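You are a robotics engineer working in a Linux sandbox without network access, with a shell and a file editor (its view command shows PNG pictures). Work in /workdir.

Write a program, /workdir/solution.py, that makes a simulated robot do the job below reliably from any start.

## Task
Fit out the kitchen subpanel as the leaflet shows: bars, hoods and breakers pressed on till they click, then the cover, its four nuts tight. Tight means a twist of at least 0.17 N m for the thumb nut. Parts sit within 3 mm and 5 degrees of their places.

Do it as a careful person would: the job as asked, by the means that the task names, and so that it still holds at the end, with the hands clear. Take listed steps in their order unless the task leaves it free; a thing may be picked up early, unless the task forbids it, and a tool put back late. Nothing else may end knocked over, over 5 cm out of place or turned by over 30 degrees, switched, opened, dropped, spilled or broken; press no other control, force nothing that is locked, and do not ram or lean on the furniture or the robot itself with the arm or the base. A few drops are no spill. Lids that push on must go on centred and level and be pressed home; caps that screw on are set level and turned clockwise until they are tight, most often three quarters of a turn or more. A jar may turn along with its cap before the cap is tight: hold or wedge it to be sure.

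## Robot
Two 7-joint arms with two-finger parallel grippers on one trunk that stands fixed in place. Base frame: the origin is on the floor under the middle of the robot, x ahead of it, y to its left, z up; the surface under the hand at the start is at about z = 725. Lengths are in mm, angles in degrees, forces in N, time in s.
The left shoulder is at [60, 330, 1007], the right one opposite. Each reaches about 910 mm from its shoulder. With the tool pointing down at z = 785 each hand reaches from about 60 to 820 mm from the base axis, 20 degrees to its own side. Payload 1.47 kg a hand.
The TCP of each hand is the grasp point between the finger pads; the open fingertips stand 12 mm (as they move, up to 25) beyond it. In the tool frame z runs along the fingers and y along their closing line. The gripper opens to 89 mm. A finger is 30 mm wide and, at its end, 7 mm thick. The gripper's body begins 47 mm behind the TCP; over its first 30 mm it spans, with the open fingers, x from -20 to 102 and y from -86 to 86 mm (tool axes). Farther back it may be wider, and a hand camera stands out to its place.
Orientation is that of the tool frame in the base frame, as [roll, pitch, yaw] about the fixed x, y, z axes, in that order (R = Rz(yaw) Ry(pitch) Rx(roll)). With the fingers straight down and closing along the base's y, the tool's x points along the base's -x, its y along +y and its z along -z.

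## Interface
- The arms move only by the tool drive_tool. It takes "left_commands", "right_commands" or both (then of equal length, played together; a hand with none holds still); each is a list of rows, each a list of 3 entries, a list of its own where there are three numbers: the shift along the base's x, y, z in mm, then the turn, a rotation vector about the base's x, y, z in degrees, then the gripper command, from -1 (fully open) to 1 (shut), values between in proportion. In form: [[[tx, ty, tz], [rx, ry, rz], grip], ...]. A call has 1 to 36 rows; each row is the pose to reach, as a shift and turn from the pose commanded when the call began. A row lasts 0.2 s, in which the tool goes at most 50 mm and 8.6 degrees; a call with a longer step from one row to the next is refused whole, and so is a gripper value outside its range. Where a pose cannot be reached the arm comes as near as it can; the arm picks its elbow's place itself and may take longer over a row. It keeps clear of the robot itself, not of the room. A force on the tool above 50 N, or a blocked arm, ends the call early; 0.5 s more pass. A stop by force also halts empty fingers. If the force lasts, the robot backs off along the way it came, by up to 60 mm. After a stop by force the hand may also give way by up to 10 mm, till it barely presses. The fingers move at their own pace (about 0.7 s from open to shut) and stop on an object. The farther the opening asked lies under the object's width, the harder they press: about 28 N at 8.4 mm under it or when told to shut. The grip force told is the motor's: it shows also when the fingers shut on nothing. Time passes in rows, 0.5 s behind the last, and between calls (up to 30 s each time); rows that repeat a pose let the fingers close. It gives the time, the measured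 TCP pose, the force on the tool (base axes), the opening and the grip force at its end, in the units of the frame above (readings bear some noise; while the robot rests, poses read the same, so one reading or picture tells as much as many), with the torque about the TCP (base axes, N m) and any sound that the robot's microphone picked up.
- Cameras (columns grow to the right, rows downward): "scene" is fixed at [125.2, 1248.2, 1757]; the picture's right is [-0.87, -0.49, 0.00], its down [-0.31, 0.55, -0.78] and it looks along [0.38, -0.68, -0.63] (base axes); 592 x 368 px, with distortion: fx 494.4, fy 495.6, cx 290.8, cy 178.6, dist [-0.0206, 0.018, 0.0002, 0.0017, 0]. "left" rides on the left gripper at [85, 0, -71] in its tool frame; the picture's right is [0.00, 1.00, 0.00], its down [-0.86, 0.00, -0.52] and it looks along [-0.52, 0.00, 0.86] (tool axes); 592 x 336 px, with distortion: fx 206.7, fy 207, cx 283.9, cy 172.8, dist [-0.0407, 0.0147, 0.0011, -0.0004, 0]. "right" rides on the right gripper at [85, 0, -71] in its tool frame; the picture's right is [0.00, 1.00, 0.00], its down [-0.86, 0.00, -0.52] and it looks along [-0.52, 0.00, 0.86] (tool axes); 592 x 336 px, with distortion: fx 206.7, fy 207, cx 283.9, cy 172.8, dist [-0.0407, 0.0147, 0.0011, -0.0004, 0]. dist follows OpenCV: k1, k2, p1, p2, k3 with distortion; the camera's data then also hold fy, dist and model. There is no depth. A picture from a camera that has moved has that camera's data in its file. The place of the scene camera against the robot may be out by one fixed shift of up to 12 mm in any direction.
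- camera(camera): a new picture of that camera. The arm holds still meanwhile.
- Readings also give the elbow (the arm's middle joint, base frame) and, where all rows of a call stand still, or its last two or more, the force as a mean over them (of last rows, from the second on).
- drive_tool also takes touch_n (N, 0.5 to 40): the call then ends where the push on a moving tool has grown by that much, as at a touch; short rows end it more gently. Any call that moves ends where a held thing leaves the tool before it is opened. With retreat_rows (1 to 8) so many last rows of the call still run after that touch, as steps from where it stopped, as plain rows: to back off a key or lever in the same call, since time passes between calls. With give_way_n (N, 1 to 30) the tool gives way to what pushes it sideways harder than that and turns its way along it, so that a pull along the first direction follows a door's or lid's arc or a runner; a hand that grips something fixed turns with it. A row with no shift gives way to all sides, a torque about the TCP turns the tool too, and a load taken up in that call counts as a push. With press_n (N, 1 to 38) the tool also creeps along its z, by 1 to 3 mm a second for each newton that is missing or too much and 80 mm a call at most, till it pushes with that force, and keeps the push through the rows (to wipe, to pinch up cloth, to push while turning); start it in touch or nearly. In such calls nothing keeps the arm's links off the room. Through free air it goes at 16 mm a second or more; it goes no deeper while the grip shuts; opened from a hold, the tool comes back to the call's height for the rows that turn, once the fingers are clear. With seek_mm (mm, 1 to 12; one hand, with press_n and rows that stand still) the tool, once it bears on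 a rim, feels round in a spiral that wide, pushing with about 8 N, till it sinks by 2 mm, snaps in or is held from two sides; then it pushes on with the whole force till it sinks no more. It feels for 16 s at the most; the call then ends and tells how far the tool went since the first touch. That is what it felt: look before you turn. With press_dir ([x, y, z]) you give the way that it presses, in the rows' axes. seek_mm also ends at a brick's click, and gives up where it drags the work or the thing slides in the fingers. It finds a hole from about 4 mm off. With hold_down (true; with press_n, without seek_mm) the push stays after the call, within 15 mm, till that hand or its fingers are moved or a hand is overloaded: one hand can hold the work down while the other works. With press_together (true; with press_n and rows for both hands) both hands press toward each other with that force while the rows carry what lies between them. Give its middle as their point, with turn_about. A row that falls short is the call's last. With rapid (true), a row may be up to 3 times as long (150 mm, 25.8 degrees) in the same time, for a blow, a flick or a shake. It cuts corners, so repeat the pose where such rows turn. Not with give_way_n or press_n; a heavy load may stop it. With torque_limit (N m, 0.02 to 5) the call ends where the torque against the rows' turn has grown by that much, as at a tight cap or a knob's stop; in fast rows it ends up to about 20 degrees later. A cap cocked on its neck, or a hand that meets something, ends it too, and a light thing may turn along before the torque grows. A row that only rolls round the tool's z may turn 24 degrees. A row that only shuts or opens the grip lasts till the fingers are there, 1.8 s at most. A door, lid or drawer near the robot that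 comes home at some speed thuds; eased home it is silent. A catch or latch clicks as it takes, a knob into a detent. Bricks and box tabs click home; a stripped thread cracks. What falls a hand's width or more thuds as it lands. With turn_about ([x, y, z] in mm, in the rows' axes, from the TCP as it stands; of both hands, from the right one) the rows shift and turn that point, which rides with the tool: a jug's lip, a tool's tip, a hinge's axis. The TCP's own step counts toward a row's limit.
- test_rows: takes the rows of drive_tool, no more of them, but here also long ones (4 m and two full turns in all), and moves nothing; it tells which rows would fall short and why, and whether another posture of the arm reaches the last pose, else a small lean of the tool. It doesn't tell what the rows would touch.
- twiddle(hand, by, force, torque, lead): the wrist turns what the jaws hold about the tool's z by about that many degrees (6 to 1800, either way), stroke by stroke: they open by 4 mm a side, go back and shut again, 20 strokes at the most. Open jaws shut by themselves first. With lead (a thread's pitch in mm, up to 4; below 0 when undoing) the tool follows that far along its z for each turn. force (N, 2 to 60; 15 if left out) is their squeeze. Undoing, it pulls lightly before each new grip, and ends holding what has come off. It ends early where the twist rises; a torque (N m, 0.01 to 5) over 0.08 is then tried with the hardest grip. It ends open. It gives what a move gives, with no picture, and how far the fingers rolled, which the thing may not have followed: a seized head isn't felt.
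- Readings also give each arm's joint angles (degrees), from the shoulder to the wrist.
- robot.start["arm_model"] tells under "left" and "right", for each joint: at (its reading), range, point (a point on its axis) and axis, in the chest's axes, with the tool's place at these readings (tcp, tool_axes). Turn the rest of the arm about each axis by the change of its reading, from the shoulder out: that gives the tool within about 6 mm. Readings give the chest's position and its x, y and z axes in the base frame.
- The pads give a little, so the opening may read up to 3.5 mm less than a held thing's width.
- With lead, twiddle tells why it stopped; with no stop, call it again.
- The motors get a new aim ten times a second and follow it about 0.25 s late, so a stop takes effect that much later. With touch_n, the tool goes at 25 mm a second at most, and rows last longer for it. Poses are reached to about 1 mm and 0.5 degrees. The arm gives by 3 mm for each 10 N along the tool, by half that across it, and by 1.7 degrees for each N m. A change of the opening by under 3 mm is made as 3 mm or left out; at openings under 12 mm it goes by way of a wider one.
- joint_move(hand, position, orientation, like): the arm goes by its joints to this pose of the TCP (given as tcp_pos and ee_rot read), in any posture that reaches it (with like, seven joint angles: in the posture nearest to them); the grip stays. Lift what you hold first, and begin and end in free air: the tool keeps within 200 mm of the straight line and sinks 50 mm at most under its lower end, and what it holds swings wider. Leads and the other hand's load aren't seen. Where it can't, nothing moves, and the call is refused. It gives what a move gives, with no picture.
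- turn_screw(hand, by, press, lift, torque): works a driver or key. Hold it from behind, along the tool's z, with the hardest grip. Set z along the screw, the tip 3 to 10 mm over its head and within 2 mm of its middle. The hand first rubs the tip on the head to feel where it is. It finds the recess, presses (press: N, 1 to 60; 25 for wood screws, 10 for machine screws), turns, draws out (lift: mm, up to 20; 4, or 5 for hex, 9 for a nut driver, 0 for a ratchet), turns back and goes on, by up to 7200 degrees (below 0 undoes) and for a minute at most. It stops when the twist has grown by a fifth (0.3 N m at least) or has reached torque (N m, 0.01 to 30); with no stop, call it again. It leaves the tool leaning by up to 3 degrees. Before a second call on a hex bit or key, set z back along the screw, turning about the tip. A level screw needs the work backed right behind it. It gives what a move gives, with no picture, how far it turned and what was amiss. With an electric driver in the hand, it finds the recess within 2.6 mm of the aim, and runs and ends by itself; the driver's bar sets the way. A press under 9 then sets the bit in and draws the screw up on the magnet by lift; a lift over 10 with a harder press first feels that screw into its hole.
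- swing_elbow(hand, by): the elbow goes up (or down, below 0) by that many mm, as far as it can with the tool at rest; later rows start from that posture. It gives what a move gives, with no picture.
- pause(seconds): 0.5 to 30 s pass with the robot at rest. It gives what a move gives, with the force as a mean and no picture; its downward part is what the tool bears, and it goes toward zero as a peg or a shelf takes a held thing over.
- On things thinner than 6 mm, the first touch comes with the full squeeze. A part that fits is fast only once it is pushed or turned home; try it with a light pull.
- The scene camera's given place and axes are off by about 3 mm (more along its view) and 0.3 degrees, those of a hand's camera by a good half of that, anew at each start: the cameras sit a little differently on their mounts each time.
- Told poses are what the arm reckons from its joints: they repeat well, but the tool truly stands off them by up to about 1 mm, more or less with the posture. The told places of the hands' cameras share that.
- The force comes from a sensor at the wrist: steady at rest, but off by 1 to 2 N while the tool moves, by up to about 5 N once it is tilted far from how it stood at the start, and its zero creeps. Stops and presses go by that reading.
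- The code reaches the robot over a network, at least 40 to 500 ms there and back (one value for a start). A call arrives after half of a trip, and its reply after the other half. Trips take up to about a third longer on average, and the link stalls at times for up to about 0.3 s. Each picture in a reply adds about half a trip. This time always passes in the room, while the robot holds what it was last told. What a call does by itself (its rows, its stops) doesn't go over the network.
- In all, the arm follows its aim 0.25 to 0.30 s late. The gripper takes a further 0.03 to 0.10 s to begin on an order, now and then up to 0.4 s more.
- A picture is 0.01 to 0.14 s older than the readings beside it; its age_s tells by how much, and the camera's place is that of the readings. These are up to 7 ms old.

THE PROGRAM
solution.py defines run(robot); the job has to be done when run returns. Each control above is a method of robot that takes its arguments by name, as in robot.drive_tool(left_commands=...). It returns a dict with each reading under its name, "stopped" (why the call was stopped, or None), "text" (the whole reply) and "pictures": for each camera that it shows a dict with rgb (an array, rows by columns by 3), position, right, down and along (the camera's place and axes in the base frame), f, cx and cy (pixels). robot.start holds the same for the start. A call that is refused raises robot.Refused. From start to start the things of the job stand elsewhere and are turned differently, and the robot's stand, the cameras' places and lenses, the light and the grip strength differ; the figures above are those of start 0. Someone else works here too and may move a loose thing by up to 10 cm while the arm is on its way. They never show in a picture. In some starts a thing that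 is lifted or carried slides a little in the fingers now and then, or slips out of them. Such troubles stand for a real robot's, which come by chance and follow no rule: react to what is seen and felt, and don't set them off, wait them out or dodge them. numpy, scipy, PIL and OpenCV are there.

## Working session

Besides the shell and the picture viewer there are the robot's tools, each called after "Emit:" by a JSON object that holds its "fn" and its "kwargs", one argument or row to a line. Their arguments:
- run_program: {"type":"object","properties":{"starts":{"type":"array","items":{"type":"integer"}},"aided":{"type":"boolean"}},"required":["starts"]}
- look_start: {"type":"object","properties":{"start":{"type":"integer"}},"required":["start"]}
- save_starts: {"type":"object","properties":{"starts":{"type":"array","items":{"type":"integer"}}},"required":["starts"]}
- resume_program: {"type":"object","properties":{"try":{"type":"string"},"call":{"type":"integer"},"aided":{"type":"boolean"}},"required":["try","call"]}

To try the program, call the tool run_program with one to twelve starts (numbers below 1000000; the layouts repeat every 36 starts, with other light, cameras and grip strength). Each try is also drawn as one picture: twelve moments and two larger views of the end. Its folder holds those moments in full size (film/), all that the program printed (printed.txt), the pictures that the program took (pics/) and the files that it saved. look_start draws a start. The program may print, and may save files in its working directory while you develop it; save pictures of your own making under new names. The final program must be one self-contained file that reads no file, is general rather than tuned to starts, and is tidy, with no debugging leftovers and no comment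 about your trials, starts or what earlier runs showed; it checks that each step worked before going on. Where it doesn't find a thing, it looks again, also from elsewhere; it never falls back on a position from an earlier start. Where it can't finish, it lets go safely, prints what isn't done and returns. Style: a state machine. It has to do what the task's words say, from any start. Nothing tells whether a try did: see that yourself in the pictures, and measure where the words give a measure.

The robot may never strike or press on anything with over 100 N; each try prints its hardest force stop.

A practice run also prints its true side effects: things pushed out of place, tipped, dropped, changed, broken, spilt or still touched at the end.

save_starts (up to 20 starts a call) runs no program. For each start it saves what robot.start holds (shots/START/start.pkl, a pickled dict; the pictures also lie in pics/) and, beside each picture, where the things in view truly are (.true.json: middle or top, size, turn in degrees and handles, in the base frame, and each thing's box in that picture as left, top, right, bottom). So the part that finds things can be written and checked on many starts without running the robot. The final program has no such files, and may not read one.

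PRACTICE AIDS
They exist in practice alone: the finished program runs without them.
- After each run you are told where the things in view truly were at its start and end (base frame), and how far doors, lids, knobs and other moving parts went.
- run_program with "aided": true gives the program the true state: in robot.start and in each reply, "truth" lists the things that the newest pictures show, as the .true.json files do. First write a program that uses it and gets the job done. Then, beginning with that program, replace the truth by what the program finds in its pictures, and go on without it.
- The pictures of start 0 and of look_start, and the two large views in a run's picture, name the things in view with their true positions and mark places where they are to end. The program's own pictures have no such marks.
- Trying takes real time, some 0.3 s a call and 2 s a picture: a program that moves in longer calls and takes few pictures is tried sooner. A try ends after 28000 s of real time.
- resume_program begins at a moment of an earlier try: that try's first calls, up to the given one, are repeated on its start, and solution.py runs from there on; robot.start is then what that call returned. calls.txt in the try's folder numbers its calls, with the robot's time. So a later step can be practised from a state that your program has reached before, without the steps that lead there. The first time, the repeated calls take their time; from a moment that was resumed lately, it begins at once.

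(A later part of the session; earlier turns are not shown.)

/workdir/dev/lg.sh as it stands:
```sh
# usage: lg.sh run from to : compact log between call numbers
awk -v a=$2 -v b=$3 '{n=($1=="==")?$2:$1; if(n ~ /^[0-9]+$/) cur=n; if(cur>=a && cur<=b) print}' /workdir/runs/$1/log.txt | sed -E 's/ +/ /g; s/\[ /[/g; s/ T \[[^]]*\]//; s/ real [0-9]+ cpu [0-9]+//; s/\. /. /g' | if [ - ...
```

```bash
cd /workdir; python3 dev/nuts.py 021 018 | cut -c1-220; bash dev/lg.sh 021_start102 712 732 "" 220;  bash dev/lg.sh 021_start103 645 668 "" 220
```

```text
018_0 l 439 m.69 m.79 T*6.1/F1 r1110 r1042 dz 0.5 off -1.5,-0.3 endz 817.7
018_0 l 456 m.89 m.89 T*9.6/F0 P4.6/F2 r1080 r1080 r9 dz 0.6 off -1.5,-0.1 endz 818.9
018_0 r 475 m.71 m.79 T*4.6/F1 r1070 r910 r205 dz 1.1 off -1.4,-1.4 endz 817.7
018_0 l 583 m.79 m.84 T*4.7/F1 r1060 r900 r244 dz 1.3 off -0.6,0.0 endz 818.2
018_13 l 484 m.69 m.80 T*5.4/F0 r1110 r900 r138 dz -0.1 off -2.4,0.0 endz 817.5
018_13 r 503 insert: stopped in row 4 (right hand
018_13 r 537 m.62 m.68 T*5.3/F1 r1070 r900 r182 dz 0.1 off 0.5,0.6 endz 820.4
018_13 r 567 m.65 m.86 T*9.7/F0 r1060 r930 r182 dz 0.6 off -1.5,-1.4 endz 818.4
018_13 l 660 m.90 m.94 T*10.0/F1 P4.9/F-2 r1090 r1070 r9 dz 1.1 off 0.6,-0.5 endz 819.8
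018_16 l 616 m.85 m.85 T*4.3/F-2 r1090 r900 r183 dz 0.7 off -0.4,0.0 endz 817.7
018_16 l 634 m.86 m.85 T*10.7/F0 P5.5/F2 r1060 r1080 r20 dz 1.1 off -1.2,0.6 endz 818.9
018_16 l 653 m.88 m.90 T*10.3/F1 P7.9/F0 r1090 r1080 r7 dz 2.5 off 0.9,-0.2 endz 816.7
018_16 l 672 m.82 m.78 T*9.8/F0 P5.6/F6 r1070 r900 r183 dz 0.8 off 0.5,0.1 endz 816.0
021_100 l 487 m.90 m.87 T*9.2/F-1 r1090 r685 r432 dz 0.7 off -1.7,1.5 endz 820.0
021_100 r 505 m.83 m.83 T*8.5/F0 r1050 r900 r205 dz 1.4 off -0.6,-0.8 endz 819.6
021_100 r 523 m.75 m.86 T*4.3/F1 r1050 r1080 r32 dz 1.2 off -1.2,-0.7 endz 819.4
021_100 l 579 m.78 m.81 T*8.9/F-0 r1070 r900 r203 dz 1.8 off -1.9,1.3 endz 817.2
021_102 l 699 m.74 m.78 T*10.5/F1 P10.5/F6 S3.9/F2(-3.3, -1.2, -6.7) r1080 r900 r181 dz 1.3 off 0.4,0.0 endz 817.9
021_102 l 719 m.88 m.87 T*10.0/F0 P10.2/F6 S5.0/F2(-0.2, -0.9, -5.3) r731 screw: the nut isn't tight after 731 dz 1.1 off -2.6,-0.6 endz 823.8
021_102 l 825 m.92 m.95 T*10.7/F1 P10.7/F6 S4.6/F2(-3.6, -1.3, -6.2) r1080 r900 r182 dz 1.0 off -0.2,0.1 endz 819.2
021_102 r 845 m.88 m.88 T*10.2/F0 r1080 r1080 r9 dz 1.4 off -1.5,-1.6 endz 820.8
021_102 l 974 m.40 m.39 T*9.6/F2 P9.6/F6 S0.8/F2(0.9, -4.9, -8.8) r520 screw: the nut isn't tight after 520 dz 0.2 off -7.6,4.2 endz 823.6
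021_102 l 1117 m.78 m.76 T*10.4/F1 P10.5/F6 S4.8/F2(-1.1, -0.6, -5.8) r1060 r900 r210 dz 0.8 off -1.1,-0.1 endz 818.1
021_103 l 597 m.83 m.91 T*4.3/F0 r1090 r1028 dz 2.1 off -0.8,0.0 endz 821.8
021_103 l 615 m.71 m.73 T*10.0/F-0 P4.7/F-2 r1060 r900 r219 dz 1.3 off -0.1,-0.1 endz 815.9
021_103 r 634 m.87 m.88 T*9.6/F-0 r1070 r900 r182 dz 1.5 off -1.5,-0.7 endz 820.3
021_103 l 652 m.68 m.64 T4.4/F2 r0 screw: the nut isn't tight after 0 d dz 7.2 off -6.6,-0.2 endz 826.0
021_103 l 779 m.85 m.84 T*8.4/F-1 r1080 r1070 r16 dz 1.3 off -0.5,-0.5 endz 819.2
021_104 l 378 m.74 m.81 T*10.0/F1 P3.5/F0 r1080 r1044 dz 1.0 off -2.4,-0.3 endz 821.6
021_104 l 396 m.87 m.83 T*3.7/F0 r1080 r900 r220 dz 0.7 off -0.1,0.0 endz 820.5
021_104 l 414 m.60 m.75 T*5.5/F0 r1110 r900 r183 dz 1.0 off -0.7,-0.3 endz 824.1
021_104 l 432 m.80 m.80 T*4.2/F0 r1060 r900 r220 dz 1.7 off -1.6,-0.1 endz 821.3
021_105 l 482 m.78 m.79 T*8.4/F0 r1090 r900 r183 dz 0.5 off -0.7,-0.8 endz 818.2
021_105 l 500 m.67 m.81 T*6.6/F1 r1060 r1080 r44 dz -0.1 off -2.2,1.7 endz 820.1
021_105 l 518 m.82 m.85 T*8.0/F0 r1090 r1080 r10 dz 1.9 off -2.2,1.3 endz 818.2
021_105 l 548 m.76 m.79 T*10.3/F1 P5.6/F-2 r1070 r900 r220 dz 0.3 off -0.7,0.4 endz 820.4
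021_106 l 879 m.75 m.78 T*4.7/F1 r1090 r900 r204 dz 0.4 off -0.9,0.0 endz 818.0
021_106 l 897 m.72 m.79 T*4.9/F1 r1060 r900 r211 dz 0.5 off -1.8,1.0 endz 817.9
021_106 l 915 m.64 m.71 T*4.8/F1 r1090 r900 r181 dz 0.5 off -0.5,0.2 endz 818.0
021_106 l 933 m.76 m.81 T*8.7/F-0 r1070 r900 r205 dz 0.8 off -1.0,-0.3 endz 820.8
021_107 l 415 m.82 m.84 T*5.3/F1 r1090 r1080 r1 dz 0.9 off -1.4,-0.3 endz 817.7
021_107 r 433 m.81 m.78 T*9.4/F-1 r1070 r1090 r10 dz 0.8 off -1.3,-0.9 endz 819.8
021_107 r 451 m.91 m.85 T*10.1/F0 P10.1/F6 S3.9/F0(-2.5, -1.6, -6.1) r1070 r1073 dz 1.4 off 0.1,0.5 endz 820.9
021_107 l 483 m.76 m.76 T*5.4/F1 r1070 r890 r207 dz 0.6 off 0.5,0.2 endz 816.9
712 t1456 l drive3 [574.4 405.6 845.4] F [-0.5 1.1 1.2] o 37.3 
== 712 choose
713 t1459 l drive8 [400.1 580.4 940.3] F [-0.4 1.3 0.6] o 37.3 
PLAN nut left cost 9.9 w24 at [400.3 143.8 753.9] tilt 0 up [0. 0. 1.] -> (143, 88, 65.5) [724.3 105.9 819.4] tilt 0 up [0. 0. 1.]
== 714 pick
715 t1464 l drive13 [401. 143.4 845.2] F [-0.3 1.4 1.1] o 37.3 
 align a0716_nut met 0.77 moved [-0.5 -0.7 -0.4] [0. -0. 0.] err yaw 163.28 
717 t1469 l drive20 {T4.0} [400. 143.4 753.4] F [-0.5 1.2 0.9] o 37.3 
718 t1470 l drive1 [400. 143.4 753.5] F [-0.5 1.4 1.2] o 24.8 
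 align a0719_nut met 0.62 moved [-0.5 0.3 0.3] [0. 0.1 -0. ] err yaw 163.60 
== 719 insert
720 t1475 l drive20 [724.3 105.6 849.1] F [-0.9 1.3 0.5] o 24.8 
 align a0721_nut met 0.88 moved [-0.3 -0. 1.1] [0. 0.7 -0. ] err yaw 174.60 
 align a0721_enclosure met 0.71 moved [-0.2 -0.8 1. ] [0. 0. 0.3] err yaw -95.02 
722 t1478 l drive3 {T4.0} [727.2 105.6 839.4] F [-0.3 1.4 0.1] o 24.8 
 align a0723_nut met 0.87 moved [-0.3 -0. -0. ] [0. 0.4 -0. ] err yaw 175.20 
 align a0723_enclosure met 0.78 moved [-0.2 0.6 0.9] [0. -0. 0.1] err yaw -94.95 
724 t1480 l drive4 {T4.0} [725.6 106. 830.5] F [-0.7 1.2 0.5] o 24.4 TOUCH4
725 t1482 l drive5 {P6 G1} [726.6 106.5 830.7] F [-1.3 0.9 5.6] o 24.4 
726 t1486 l drive5 {P10 S4} [726.4 105.5 825.5] F [-0.8 1.1 1.9] o 23.2 went: [-0.2, -0.9, -5.3] | STOP: it sank and bears again, or is held from two sides; the commanded pose is now the measured one
== 726 screw
727 t1488 l drive1 [726.3 105.5 825.3] F [-0.5 1.3 0.7] o 36.1 
728 t1489 l drive1 [725.8 106.7 825.6] F [-0.8 1.1 0.7] o 36.1 
729 t1559 l twidd0 {'by': 1800, 'lead': 1.0, 'torque': 0.28} [723.8 104.9 823.8] F [-0.5 1.6 0.3] o 12.9 fingers rolled: 731.0 | strokes: 9 | stopped: it turns too hard, or the strokes slip, at about 0.13 N m
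!! Setback in screw: the nut isn't tight after 731 degrees: it turns too hard, or the strokes slip, at about 0.13 N m
== 729 recover
730 t1560 l drive2 [723.6 105.1 846.1] F [-0.7 1.5 0.8] o 12.9 
== 730 survey
731 t1562 l joint0 [400. 579.8 939.7] F [-0.7 1.6 0.5] o 12.9 
732 t1563 r joint0 [400. -500.3 940. ] F [0.5 0.7 0.5] o 88.3 
645 t1643 r drive3 [523.7 56. 845.7] F [0. 0.7 -0.7] o 35.6 
== 645 choose
646 t1647 r drive16 [400.3 -500. 939.9] F [0.3 0.8 -0.7] o 35.6 
PLAN nut left cost 7.5 w24 at [475.8 296.6 753.9] tilt 0 up [0. 0. 1.] -> (-143, 88, 65.5) [712.9 335.2 819.4] tilt 0 up [0. 0. 1.]
== 647 pick
648 t1650 l drive9 [475.2 297.7 845.8] F [0.6 -0.1 0.1] o 35.2 
 align a0649_nut met 0.72 moved [-0.4 0.4 -0.3] [0. -0. 0.] err yaw -179.99 
650 t1655 l drive20 {T4.0} [475.4 296.7 753. ] F [0.4 -0.2 0.1] o 35.2 
651 t1656 l drive1 [475.8 296.6 753.9] F [0.4 -0.3 0.1] o 23.2 
 align a0652_nut met 0.29 moved [-6.9 -0. -0.2] [0. -0. -0.] err yaw -179.70 
== 652 insert
653 t1660 l drive16 [720.5 335.6 849.4] F [0.4 0. -0.5] o 23.2 
 align a0654_nut met 0.68 moved [0.6 -0.1 7.5] [-0. -1.5 -0. ] err yaw 177.60 
 align a0654_enclosure met 0.74 moved [-2.3 1.2 -0.3] [0. 0. 0.3] err yaw -92.12 
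655 t1663 l drive2 {T4.0} [715.5 335.8 844.7] F [0.3 -0.5 -0.1] o 23.2 
 align a0656_nut met 0.64 moved [0.3 0.2 -0.3] [0. -0.5 0. ] err yaw 177.61 
 align a0656_enclosure met 0.74 moved [-0. -0.2 -0.6] [0. 0. -0.] err yaw -92.14 
657 t1665 l drive4 {T4.0} [715.9 337. 831. ] F [0.3 -0.4 1.6] o 23.2 
== 657 screw
658 t1666 l drive1 [715.7 337. 830.2] F [0.2 -0.5 0.1] o 36.4 
659 t1667 l drive2 [709.3 336.7 825. ] F [0.6 -0.2 0.1] o 36.4 
660 t1670 l twidd0 {'by': 1800, 'lead': 1.0, 'torque': 0.28} [709.3 336.8 826. ] F [0.3 -0.4 0.7] o 0.0 fingers rolled: 0.0 | strokes: 0 | stopped: the jaws are shut, and hold nothing
!! Setback in screw: the nut isn't tight after 0 degrees: the jaws are shut, and hold nothing
== 660 recover
661 t1671 l drive2 [709.6 335.8 844.2] F [0.5 -0.2 0.2] o 0.0 
== 661 survey
662 t1674 l joint0 [400.2 579.7 939.5] F [0.3 -0.2 0.3] o 0.0 
663 t1675 r joint0 [400.3 -499.8 940.1] F [0.2 0.3 -0.5] o 35.2 
664 t1677 r drive6 [414.8 -330.6 944.7] F [1.3 1.4 -0.3] o 88.4 
666 t1679 r drive8 [665.5 -329.8 945.2] F [1.4 1.7 0.1] o 88.4 
668 t1682 r drive8 [664.6 -79.3 945.3] F [1.1 1.2 -0.2] o 88.4 
```

```bash
cd /workdir; grep -c -E "^== [0-9]+ drag" runs/*/log.txt | grep -v ":0"; for r in $(grep -l -E "^== [0-9]+ drag" runs/*/log.txt); do echo; echo $r; grep -E "^(PLAN|strays|!!)" $r | sed -E 's/ +/ /g; s/array//g' | cut -c1-170 | grep -B1 -A2 " w0 " | head -40; done
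```

```text
runs/016_start1/log.txt:4
runs/016_start2/log.txt:2
runs/020_start12/log.txt:24
runs/020_start14/log.txt:10
runs/020_start15/log.txt:8
runs/021_start106/log.txt:4

runs/016_start1/log.txt
PLAN nut right cost -24.4 w0 at [441.6 54. 765.3] tilt 0 up [0. 0. 1.] -> None [426.6 28. 765.3] tilt 0 up [0. 0. 1.]
PLAN ground bar left cost -21.9 w0 at [457.9 472.9 767.3] tilt 0 up [0. 1. 0.] -> None [483.9 487.9 767.3] tilt 0 up [0. 1. 0.]
PLAN single breaker left cost -20.9 w0 at [457.9 255.4 774. ] tilt 0 up [1. 0. 0.] -> None [457.9 225.4 774. ] tilt 0 up [1. 0. 0.]
PLAN hood right cost -24.4 w0 at [458.7 124. 768.3] tilt 0 up [ 0. 0. -1.] -> None [428.7 124. 768.3] tilt 0 up [ 0. 0. -1.]

runs/016_start2/log.txt
!! Setback in pick: the fingers missed the hood
PLAN ground bar left cost -19.3 w0 at [586.5 388.8 767.3] tilt 0 up [0. 1. 0.] -> None [560.5 373.8 767.3] tilt 0 up [0. 1. 0.]
PLAN single breaker left cost -19.9 w0 at [436.6 -55. 774. ] tilt 0 up [1. 0. 0.] -> None [410.6 -70. 774. ] tilt 0 up [1. 0. 0.]

runs/020_start12/log.txt
PLAN neutral bar left cost 3.8 w0 at [520.5 20.2 767.3] tilt 0 up [0. 1. 0.] -> None [482.2 -19.3 767.3] tilt 0 up [0. 1. 0.]
PLAN neutral bar right cost 11.7 w22 at [482.3 -61.4 755. ] tilt 0 up [0. 1. 0.] -> HO [520. -7.4 862.6] g2 [-12. 0. 32.] (-55, 53, 34) [715.7 163.9 791. ] tilt 0 up [0. 
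!! Setback in insert: DROP neutral bar [-69.8 75.9 0. ]
strays [('neutral bar', ([-74.7, 88.2, 14.5]), ([750.4, 195.5, 739.5]), ([-0. , -0.1, -1. ]))] missing 0
PLAN neutral bar left cost 12.4 w0 at [744.1 195.5 775.2] tilt 15 up [-0. -0.1 -1. ] -> None [745.3 200.3 775.2] tilt 15 up [-0. -0.1 -1. ]
strays [('neutral bar', ([-75.8, 88.6, 20. ]), ([750.9, 196.4, 745. ]), ([-0.1, 0.1, -1. ]))] missing 0
PLAN neutral bar left cost 20.7 w0 at [744.6 196.4 786.6] tilt 15 up [-0.1 0.1 -1. ] -> None [731.2 143. 786.6] tilt 15 up [-0.1 0.1 -1. ]
strays [('neutral bar', ([-75.2, 88. , 15.5]), ([749.3, 195.8, 740.5]), ([-0. , -0.1, -1. ]))] missing 0
PLAN neutral bar left cost 14.6 w0 at [743. 195.8 776.4] tilt 15 up [-0. -0.1 -1. ] -> None [742.9 200.8 776.4] tilt 15 up [-0. -0.1 -1. ]
strays [('neutral bar', ([-76.1, 90.2, 14.6]), ([751.5, 196.8, 739.6]), ([-0. , 0.1, -1. ]))] missing 0
PLAN neutral bar left cost 20.0 w0 at [741.2 200.6 774.5] tilt 15 up [-0. 0.1 -1. ] -> None [742.5 195.8 774.5] tilt 15 up [-0. 0.1 -1. ]
strays [('neutral bar', ([-74.3, 89.6, 21.7]), ([750.9, 194.9, 746.7]), ([ 0.2, -0.1, -1. ]))] missing 0
PLAN neutral bar left cost 18.5 w0 at [740.6 198.6 789.7] tilt 15 up [ 0.2 -0.1 -1. ] -> None [741.8 203.5 789.7] tilt 15 up [ 0.2 -0.1 -1. ]
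!! Setback in drag: the fingertips missed the neutral bar
strays [('neutral bar', ([-74.8, 90.2, 16. ]), ([751.6, 195.6, 741. ]), ([-0. , 0.1, -1. ]))] missing 0
PLAN neutral bar left cost 21.2 w0 at [738.8 186. 772.9] tilt 21 up [-0. 0.1 -1. ] -> None [740.1 181.2 772.9] tilt 21 up [-0. 0.1 -1. ]
strays [('neutral bar', ([-74.2, 90.2, 15.3]), ([751.8, 195. , 740.3]), ([ 0., 0., -1.]))] missing 0
PLAN neutral bar left cost 21.5 w0 at [741.4 191.2 775.4] tilt 15 up [ 0. 0. -1.] -> None [742.8 186.4 775.4] tilt 15 up [ 0. 0. -1.]
strays [('neutral bar', ([-72.3, 91.1, 15.2]), ([752.4, 193. , 740.2]), ([-0., 0., -1.]))] missing 0
PLAN neutral bar left cost 24.3 w0 at [739.4 185.6 773.3] tilt 15 up [-0. 0. -1.] -> None [739.4 190.6 773.3] tilt 15 up [-0. 0. -1.]
strays [('neutral bar', ([-73.5, 92. , 14.7]), ([753.3, 194.3, 739.7]), ([ 0., -0., -1.]))] missing 0
PLAN neutral bar left cost 24.6 w0 at [738.9 190.4 773.1] tilt 15 up [ 0. -0. -1.] -> None [740.1 195.3 773.1] tilt 15 up [ 0. -0. -1.]
strays [('neutral bar', ([-73.6, 92.6, 15.6]), ([753.8, 194.1, 740.6]), ([ 0., 0., -1.]))] missing 0
PLAN neutral bar left cost 24.9 w0 at [737.9 196. 773. ] tilt 21 up [ 0. 0. -1.] -> None [738.5 161. 773. ] tilt 21 up [ 0. 0. -1.]
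strays [('neutral bar', ([-64.3, 92.4, 22.9]), ([754.2, 184.8, 747.9]), ([ 0.1, 0.1, -1. ]))] missing 0
PLAN neutral bar left cost 27.1 w0 at [745.2 191. 787.4] tilt 15 up [ 0.1 0.1 -1. ] -> None [725.8 113.4 787.4] tilt 15 up [ 0.1 0.1 -1. ]
!! Setback in drag: the fingertips missed the neutral bar
strays [('neutral bar', ([-67.4, 92.9, 15.1]), ([754.7, 187.8, 740.1]), ([ 0.1, -0. , -1. ]))] missing 0
PLAN neutral bar left cost 20.4 w0 at [739.7 187.8 774.9] tilt 15 up [ 0.1 -0. -1. ] -> None [740.1 167.8 774.9] tilt 15 up [ 0.1 -0. -1. ]
strays [('neutral bar', ([-54.3, 92.1, 26.2]), ([754. , 174.7, 751.2]), ([-0.3, 0. , -1. ]))] missing 0
PLAN neutral bar left cost 24.0 w0 at [743.7 178.4 798.1] tilt 15 up [-0.3 0. -1. ] -> None [726.6 147.9 798.1] tilt 15 up [-0.3 0. -1. ]
!! Setback in drag: the fingertips missed the neutral bar
strays [('neutral bar', ([-60.1, 92.3, 16.2]), ([754.3, 180.5, 741.2]), ([ 0., 0., -1.]))] missing 0
PLAN neutral bar left cost 20.3 w0 at [741.4 171. 774.5] tilt 21 up [ 0. 0. -1.] -> None [742.8 166.2 774.5] tilt 21 up [ 0. 0. -1.]
strays [('neutral bar', ([-53.9, 92.2, 27.3]), ([754.2, 174.4, 752.3]), ([ 0.1, -0.1, -1. ]))] missing 0
PLAN neutral bar left cost 15.4 w0 at [739.2 174.4 790.1] tilt 15 up [ 0.1 -0.1 -1. ] -> None [740.5 179.2 790.1] tilt 15 up [ 0.1 -0.1 -1. ]
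!! Setback in drag: the fingertips missed the neutral bar
strays [('neutral bar', ([-59.1, 92.9, 24.9]), ([754.9, 179.6, 749.9]), ([ 0.1, 0.1, -1. ]))] missing 0
PLAN neutral bar left cost 19.0 w0 at [739. 177.8 787.7] tilt 21 up [ 0.1 0.1 -1. ] -> None [740.2 182.6 787.7] tilt 21 up [ 0.1 0.1 -1. ]
!! Setback in drag: the fingertips missed the neutral bar

runs/020_start14/log.txt
strays [('neutral bar', ([31.8, 23.2, 60.3]), ([666.5, 224.5, 785.3]), ([-0. , 0.1, -1. ])), ('cover', ([ 38.5, -49.3, 77.9]), ([593.6, 224.5, 802.9]), ([0., 0., 1.])), (
PLAN cover left cost 1.3 w0 at [593.6 224.5 841.3] tilt 0 up [0. 0. 1.] -> None [598.6 224.1 841.3] tilt 0 up [0. 0. 1.]
strays [('cover', ([ 36.4, -45.7, 77.1]), ([597.4, 226.3, 802.1]), ([ 0., -0., 1.]))] missing 2
PLAN cover left cost 1.5 w0 at [597.4 226.3 841.2] tilt 0 up [ 0. -0. 1.] -> None [597.8 231.3 841.2] tilt 0 up [ 0. -0. 1.]
strays [('cover', ([ 33.1, -45.7, 77.6]), ([597.7, 229.6, 802.6]), ([0., 0., 1.]))] missing 2
PLAN cover left cost 1.6 w0 at [597.7 229.6 842.5] tilt 0 up [0. 0. 1.] -> None [593. 231.3 842.5] tilt 0 up [0. 0. 1.]
strays [('cover', ([ 35.3, -45.2, 78.3]), ([598. , 227.4, 803.3]), ([0., 0., 1.]))] missing 2
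PLAN cover left cost 1.8 w0 at [598. 233.7 842. ] tilt 15 up [0. 0. 1.] -> None [598.5 238.6 842. ] tilt 15 up [0. 0. 1.]
strays [('cover', ([ 8.1, -39.5, 78.3]), ([606.2, 253.9, 803.3]), ([0., 0., 1.]))] missing 1
PLAN cover left cost 1.3 w0 at [606.2 253.9 841.9] tilt 0 up [0. 0. 1.] -> None [611.2 253.5 841.9] tilt 0 up [0. 0. 1.]
strays [('neutral bar', ([ 288.1, -145.7, 15.7]), ([474.7, -15.1, 740.7]), ([-0.1, -1. , 0.1])), ('cover', ([ 32. , -42.7, 75.4]), ([600.8, 230.4, 800.4]), ([ 0., -0., 1.
PLAN neutral bar left cost 16.0 w22 at [479.5 -6.9 767.5] tilt 15 up [-0.1 -1. 0.1] -> None [541.6 553.6 767.2] tilt 15 up [-0.1 -1. 0.1]
--
strays [('neutral bar', ([24.7, 29.5, 55.5]), ([673.3, 231. , 780.5]), ([-0., 0., -1.])), ('cover', ([ 37. , -43.1, 78.3]), ([600. , 225.4, 803.3]), ([ 0., -0., 1.]))] mi
PLAN cover left cost 1.8 w0 at [600. 225.4 842.4] tilt 0 up [ 0. -0. 1.] -> None [600.4 230.4 842.4] tilt 0 up [ 0. -0. 1.]
strays [('neutral bar', ([ 286.2, -145.7, 18.2]), ([474.9, -13.3, 743.2]), ([ 0.1, -0.8, -0.6])), ('cover', ([ 37. , -43.5, 77.3]), ([599.5, 225.5, 802.3]), ([ 0., -0., 1
PLAN neutral bar left cost 16.5 w18 at [472.2 -18. 770.6] tilt 15 up [ 0.1 -0.8 -0.6] -> None [569.1 540.7 770.7] tilt 15 up [ 0.1 -0.8 -0.6]
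--
strays [('cover', ([ 34.7, -38.9, 77.5]), ([604.3, 227.4, 802.5]), ([ 0., -0., 1.]))] missing 0
PLAN cover left cost 1.8 w0 at [610.4 225.7 841.1] tilt 15 up [ 0. -0. 1.] -> None [608.3 230.3 841.1] tilt 15 up [ 0. -0. 1.]
strays [('cover', ([ 44.4, -34. , 75.5]), ([608.3, 217.3, 800.5]), ([ 0., -0., 1.]))] missing 1
PLAN cover left cost 1.4 w0 at [608.3 217.3 838.9] tilt 0 up [ 0. -0. 1.] -> None [613.3 216.9 838.9] tilt 0 up [ 0. -0. 1.]
strays [('cover', ([ 48.7, -30.5, 74.2]), ([611.4, 212.7, 799.2]), ([ 0., -0., 1.]))] missing 0
PLAN cover left cost 1.4 w0 at [611.4 212.7 837.7] tilt 0 up [ 0. -0. 1.] -> None [611.8 217.7 837.7] tilt 0 up [ 0. -0. 1.]
strays [('cover', ([ 54.7, -28. , 78.6]), ([613.4, 206.5, 803.6]), ([-0., 0., 1.])), ('nut', ([ 62. , -142.6, 13.1]), ([498.6, 209.7, 738.1]), ([-0.2, -0.1, -1. ]))] miss
PLAN nut right cost 52.0 w26 at [487. 212.3 755.3] tilt 15 up [-0.2 -0.1 -1. ] -> None [440.9 227.8 755.4] tilt 15 up [-0.2 -0.1 -1. ]
--
strays [('cover', ([ 13.7, -19.6, 77.4]), ([625.5, 246.5, 802.4]), ([0., 0., 1.]))] missing 0
PLAN cover left cost 1.3 w0 at [625.5 246.5 841.2] tilt 0 up [0. 0. 1.] -> None [620.8 248.2 841.2] tilt 0 up [0. 0. 1.]
strays [('cover', ([ 54.5, -26.4, 79.2]), ([614.9, 206.5, 804.2]), ([0., 0., 1.])), ('nut', ([ 61.5, -144.2, 11.6]), ([497. , 210.4, 736.6]), ([ 0.1, -0. , -1. ]))] missi
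PLAN nut left cost 51.9 w26 at [483.5 214. 755.1] tilt 0 up [ 0.1 -0. -1. ] -> None [518.8 507.6 753.3] tilt 0 up [ 0.1 -0. -1. ]

runs/020_start15/log.txt
strays [('hood', ([-138.2, 30.7, 14.8]), ([791.3, 294. , 739.8]), ([-0.1, -0. , 1. ]))] missing 0
PLAN hood left cost 13.6 w0 at [785.1 287.8 772.6] tilt 21 up [-0.1 -0. 1. ] -> None [803.3 279.5 772.6] tilt 21 up [-0.1 -0. 1. ]
!! Setback in choose: no way to go on with the hood
strays [('hood', ([-136.2, 42.2, 15.7]), ([802.3, 290.1, 740.7]), ([0., 0., 1.]))] missing 0
PLAN hood left cost 12.5 w0 at [794.7 285.7 773.5] tilt 21 up [0. 0. 1.] -> None [803.8 281.5 773.5] tilt 21 up [0. 0. 1.]
PLAN hood left cost 30.2 w23 at [495.7 400.4 756.5] tilt 30 up [ 0. -0. -1.] -> None [619. 429.1 753. ] tilt 60 up [1. 0. 0.]
!! Setback in pick: the hood is not where it was
strays [('hood', ([-142.4, 52.7, 13.7]), ([814.4, 294.8, 738.7]), ([-0., -0., 1.]))] missing 0
PLAN hood left cost 17.8 w0 at [804.8 281.9 768.9] tilt 21 up [-0. -0. 1.] -> None [795. 283.6 768.9] tilt 21 up [-0. -0. 1.]
strays [('hood', ([-141.7, 53.5, 14.2]), ([814.4, 293.6, 739.2]), ([-0., -0., 1.]))] missing 0
PLAN hood left cost 29.7 w18 at [807.1 278.9 767.5] tilt 30 up [-0. -0. 1.] -> None [621.8 417. 763.8] tilt 30 up [-0. -0. 1.]
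--
strays [('nut', ([-140.5, 53.5, 22.5]), ([814.2, 292.6, 747.5]), ([-0.1, -0. , -1. ]))] missing 0
PLAN nut left cost 17.3 w0 at [807.9 292.6 780.1] tilt 15 up [-0.1 -0. -1. ] -> None [791.6 280.9 780.1] tilt 15 up [-0.1 -0. -1. ]
strays [('hood', ([-137.7, 52.2, 13.1]), ([812.4, 290. , 738.1]), ([-0., -0., 1.]))] missing 0
PLAN hood left cost 25.8 w24 at [803.4 274. 764.9] tilt 34 up [-0. -0. 1.] -> None [629.1 402.1 762. ] tilt 34 up [-0. -0. 1.]
--
strays [('hood', ([-136.9, 52.3, 14.3]), ([812.4, 289.3, 739.3]), ([-0.1, 0. , 1. ]))] missing 0
PLAN hood left cost 14.4 w0 at [806.1 289.3 773.1] tilt 15 up [-0.1 0. 1. ] -> None [809.6 279.9 773.1] tilt 15 up [-0.1 0. 1. ]
strays [('hood', ([-136.8, 55.5, 13.6]), ([815.6, 288.6, 738.6]), ([-0.1, -0. , 1. ]))] missing 0
PLAN hood left cost 23.1 w20 at [804. 279. 763.7] tilt 21 up [-0.1 -0. 1. ] -> None [623.3 415.6 760.7] tilt 21 up [-0.1 -0. 1. ]
--
strays [('hood', ([-136.7, 55. , 14. ]), ([815.2, 288.3, 739. ]), ([-0.1, 0. , 1. ]))] missing 0
PLAN hood left cost 17.9 w0 at [809.8 285.2 772.7] tilt 15 up [-0.1 0. 1. ] -> None [781.3 264.9 772.7] tilt 15 up [-0.1 0. 1. ]
strays [('hood', ([-130.6, 61.1, 12.6]), ([820.1, 281.5, 737.6]), ([-0.1, -0. , 1. ]))] missing 0
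PLAN hood left cost 17.8 w0 at [813.9 281.5 771.7] tilt 15 up [-0.1 -0. 1. ] -> None [779. 278.2 771.7] tilt 15 up [-0.1 -0. 1. ]
strays [('nut', ([-138.4, 61.4, 22. ]), ([821.8, 289. , 747. ]), ([-0.1, -0.1, -1. ]))] missing 0
PLAN nut left cost 17.4 w0 at [814.2 284.6 779. ] tilt 21 up [-0.1 -0.1 -1. ] -> None [781.4 272.4 779. ] tilt 21 up [-0.1 -0.1 -1. ]
PLAN hood left cost 22.7 w23 at [551.1 363.2 754.4] tilt 0 up [1. 0. 0.] -> None [478.6 278.1 754.4] tilt 0 up [1. 0. 0.]
PLAN hood left cost 22.6 w23 at [554.2 358.4 754.4] tilt 0 up [1. 0. 0.] -> None [478.5 177.9 754.4] tilt 0 up [1. 0. 0.]

runs/021_start106/log.txt
!! Setback in hand_over: stopped in row 8 (right hand): the held thing left the tool; the commanded pose is now the measured one
PLAN ground bar right cost 9.7 w0 at [528.3 224.7 764.1] tilt 15 up [0. 1. 0.] -> None [493.4 221.1 764.1] tilt 15 up [0. 1. 0.]
PLAN ground bar left cost 10.3 w0 at [529.8 223.4 763.3] tilt 21 up [0. 1. 0.] -> None [494.9 219.8 763.3] tilt 21 up [0. 1. 0.]
PLAN ground bar left cost 16.7 w72 at [531. 227. 753.] tilt 30 up [0. 1. 0.] -> None [ 617.2 -199.6 753. ] tilt 30 up [0. 1. 0.]
PLAN ground bar right cost 10.4 w72 at [ 626.2 -204.9 747.9] tilt 0 up [0. 1. 0.] -> HO [ 520. -227.4 862.6] g2 [-0. 0. 32.] (65, 53, 34) [725.9 124.3 791. ] tilt 0 up [0
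--
strays [('ground bar', ([76.8, 31.9, 21.9]), ([706.2, 110.5, 746.9]), ([-0.3, 1. , -0.1]))] missing 0
PLAN ground bar left cost 23.2 w0 at [698.6 106.2 788.7] tilt 21 up [-0.3 1. -0.1] -> None [695. 141. 788.7] tilt 21 up [-0.3 1. -0.1]
!! Setback in drag: the fingertips missed the ground bar
strays [('ground bar', ([75.5, 32.5, 19.3]), ([706.6, 112. , 744.3]), ([-0., 1., -0.]))] missing 0
PLAN ground bar left cost 26.3 w0 at [697.6 112. 777.8] tilt 0 up [-0. 1. -0.] -> None [698.7 102. 777.8] tilt 0 up [-0. 1. -0.]
strays [('ground bar', ([72.7, 33.4, 24.7]), ([706.4, 114.7, 749.7]), ([-0.4, 0.9, 0.1]))] missing 0
PLAN ground bar left cost 34.0 w26 at [700.4 137.6 783.8] tilt 21 up [-0.4 0.9 0.1] -> None [ 635.5 -188.5 765.5] tilt 46 up [-0. 1. 0.]
```

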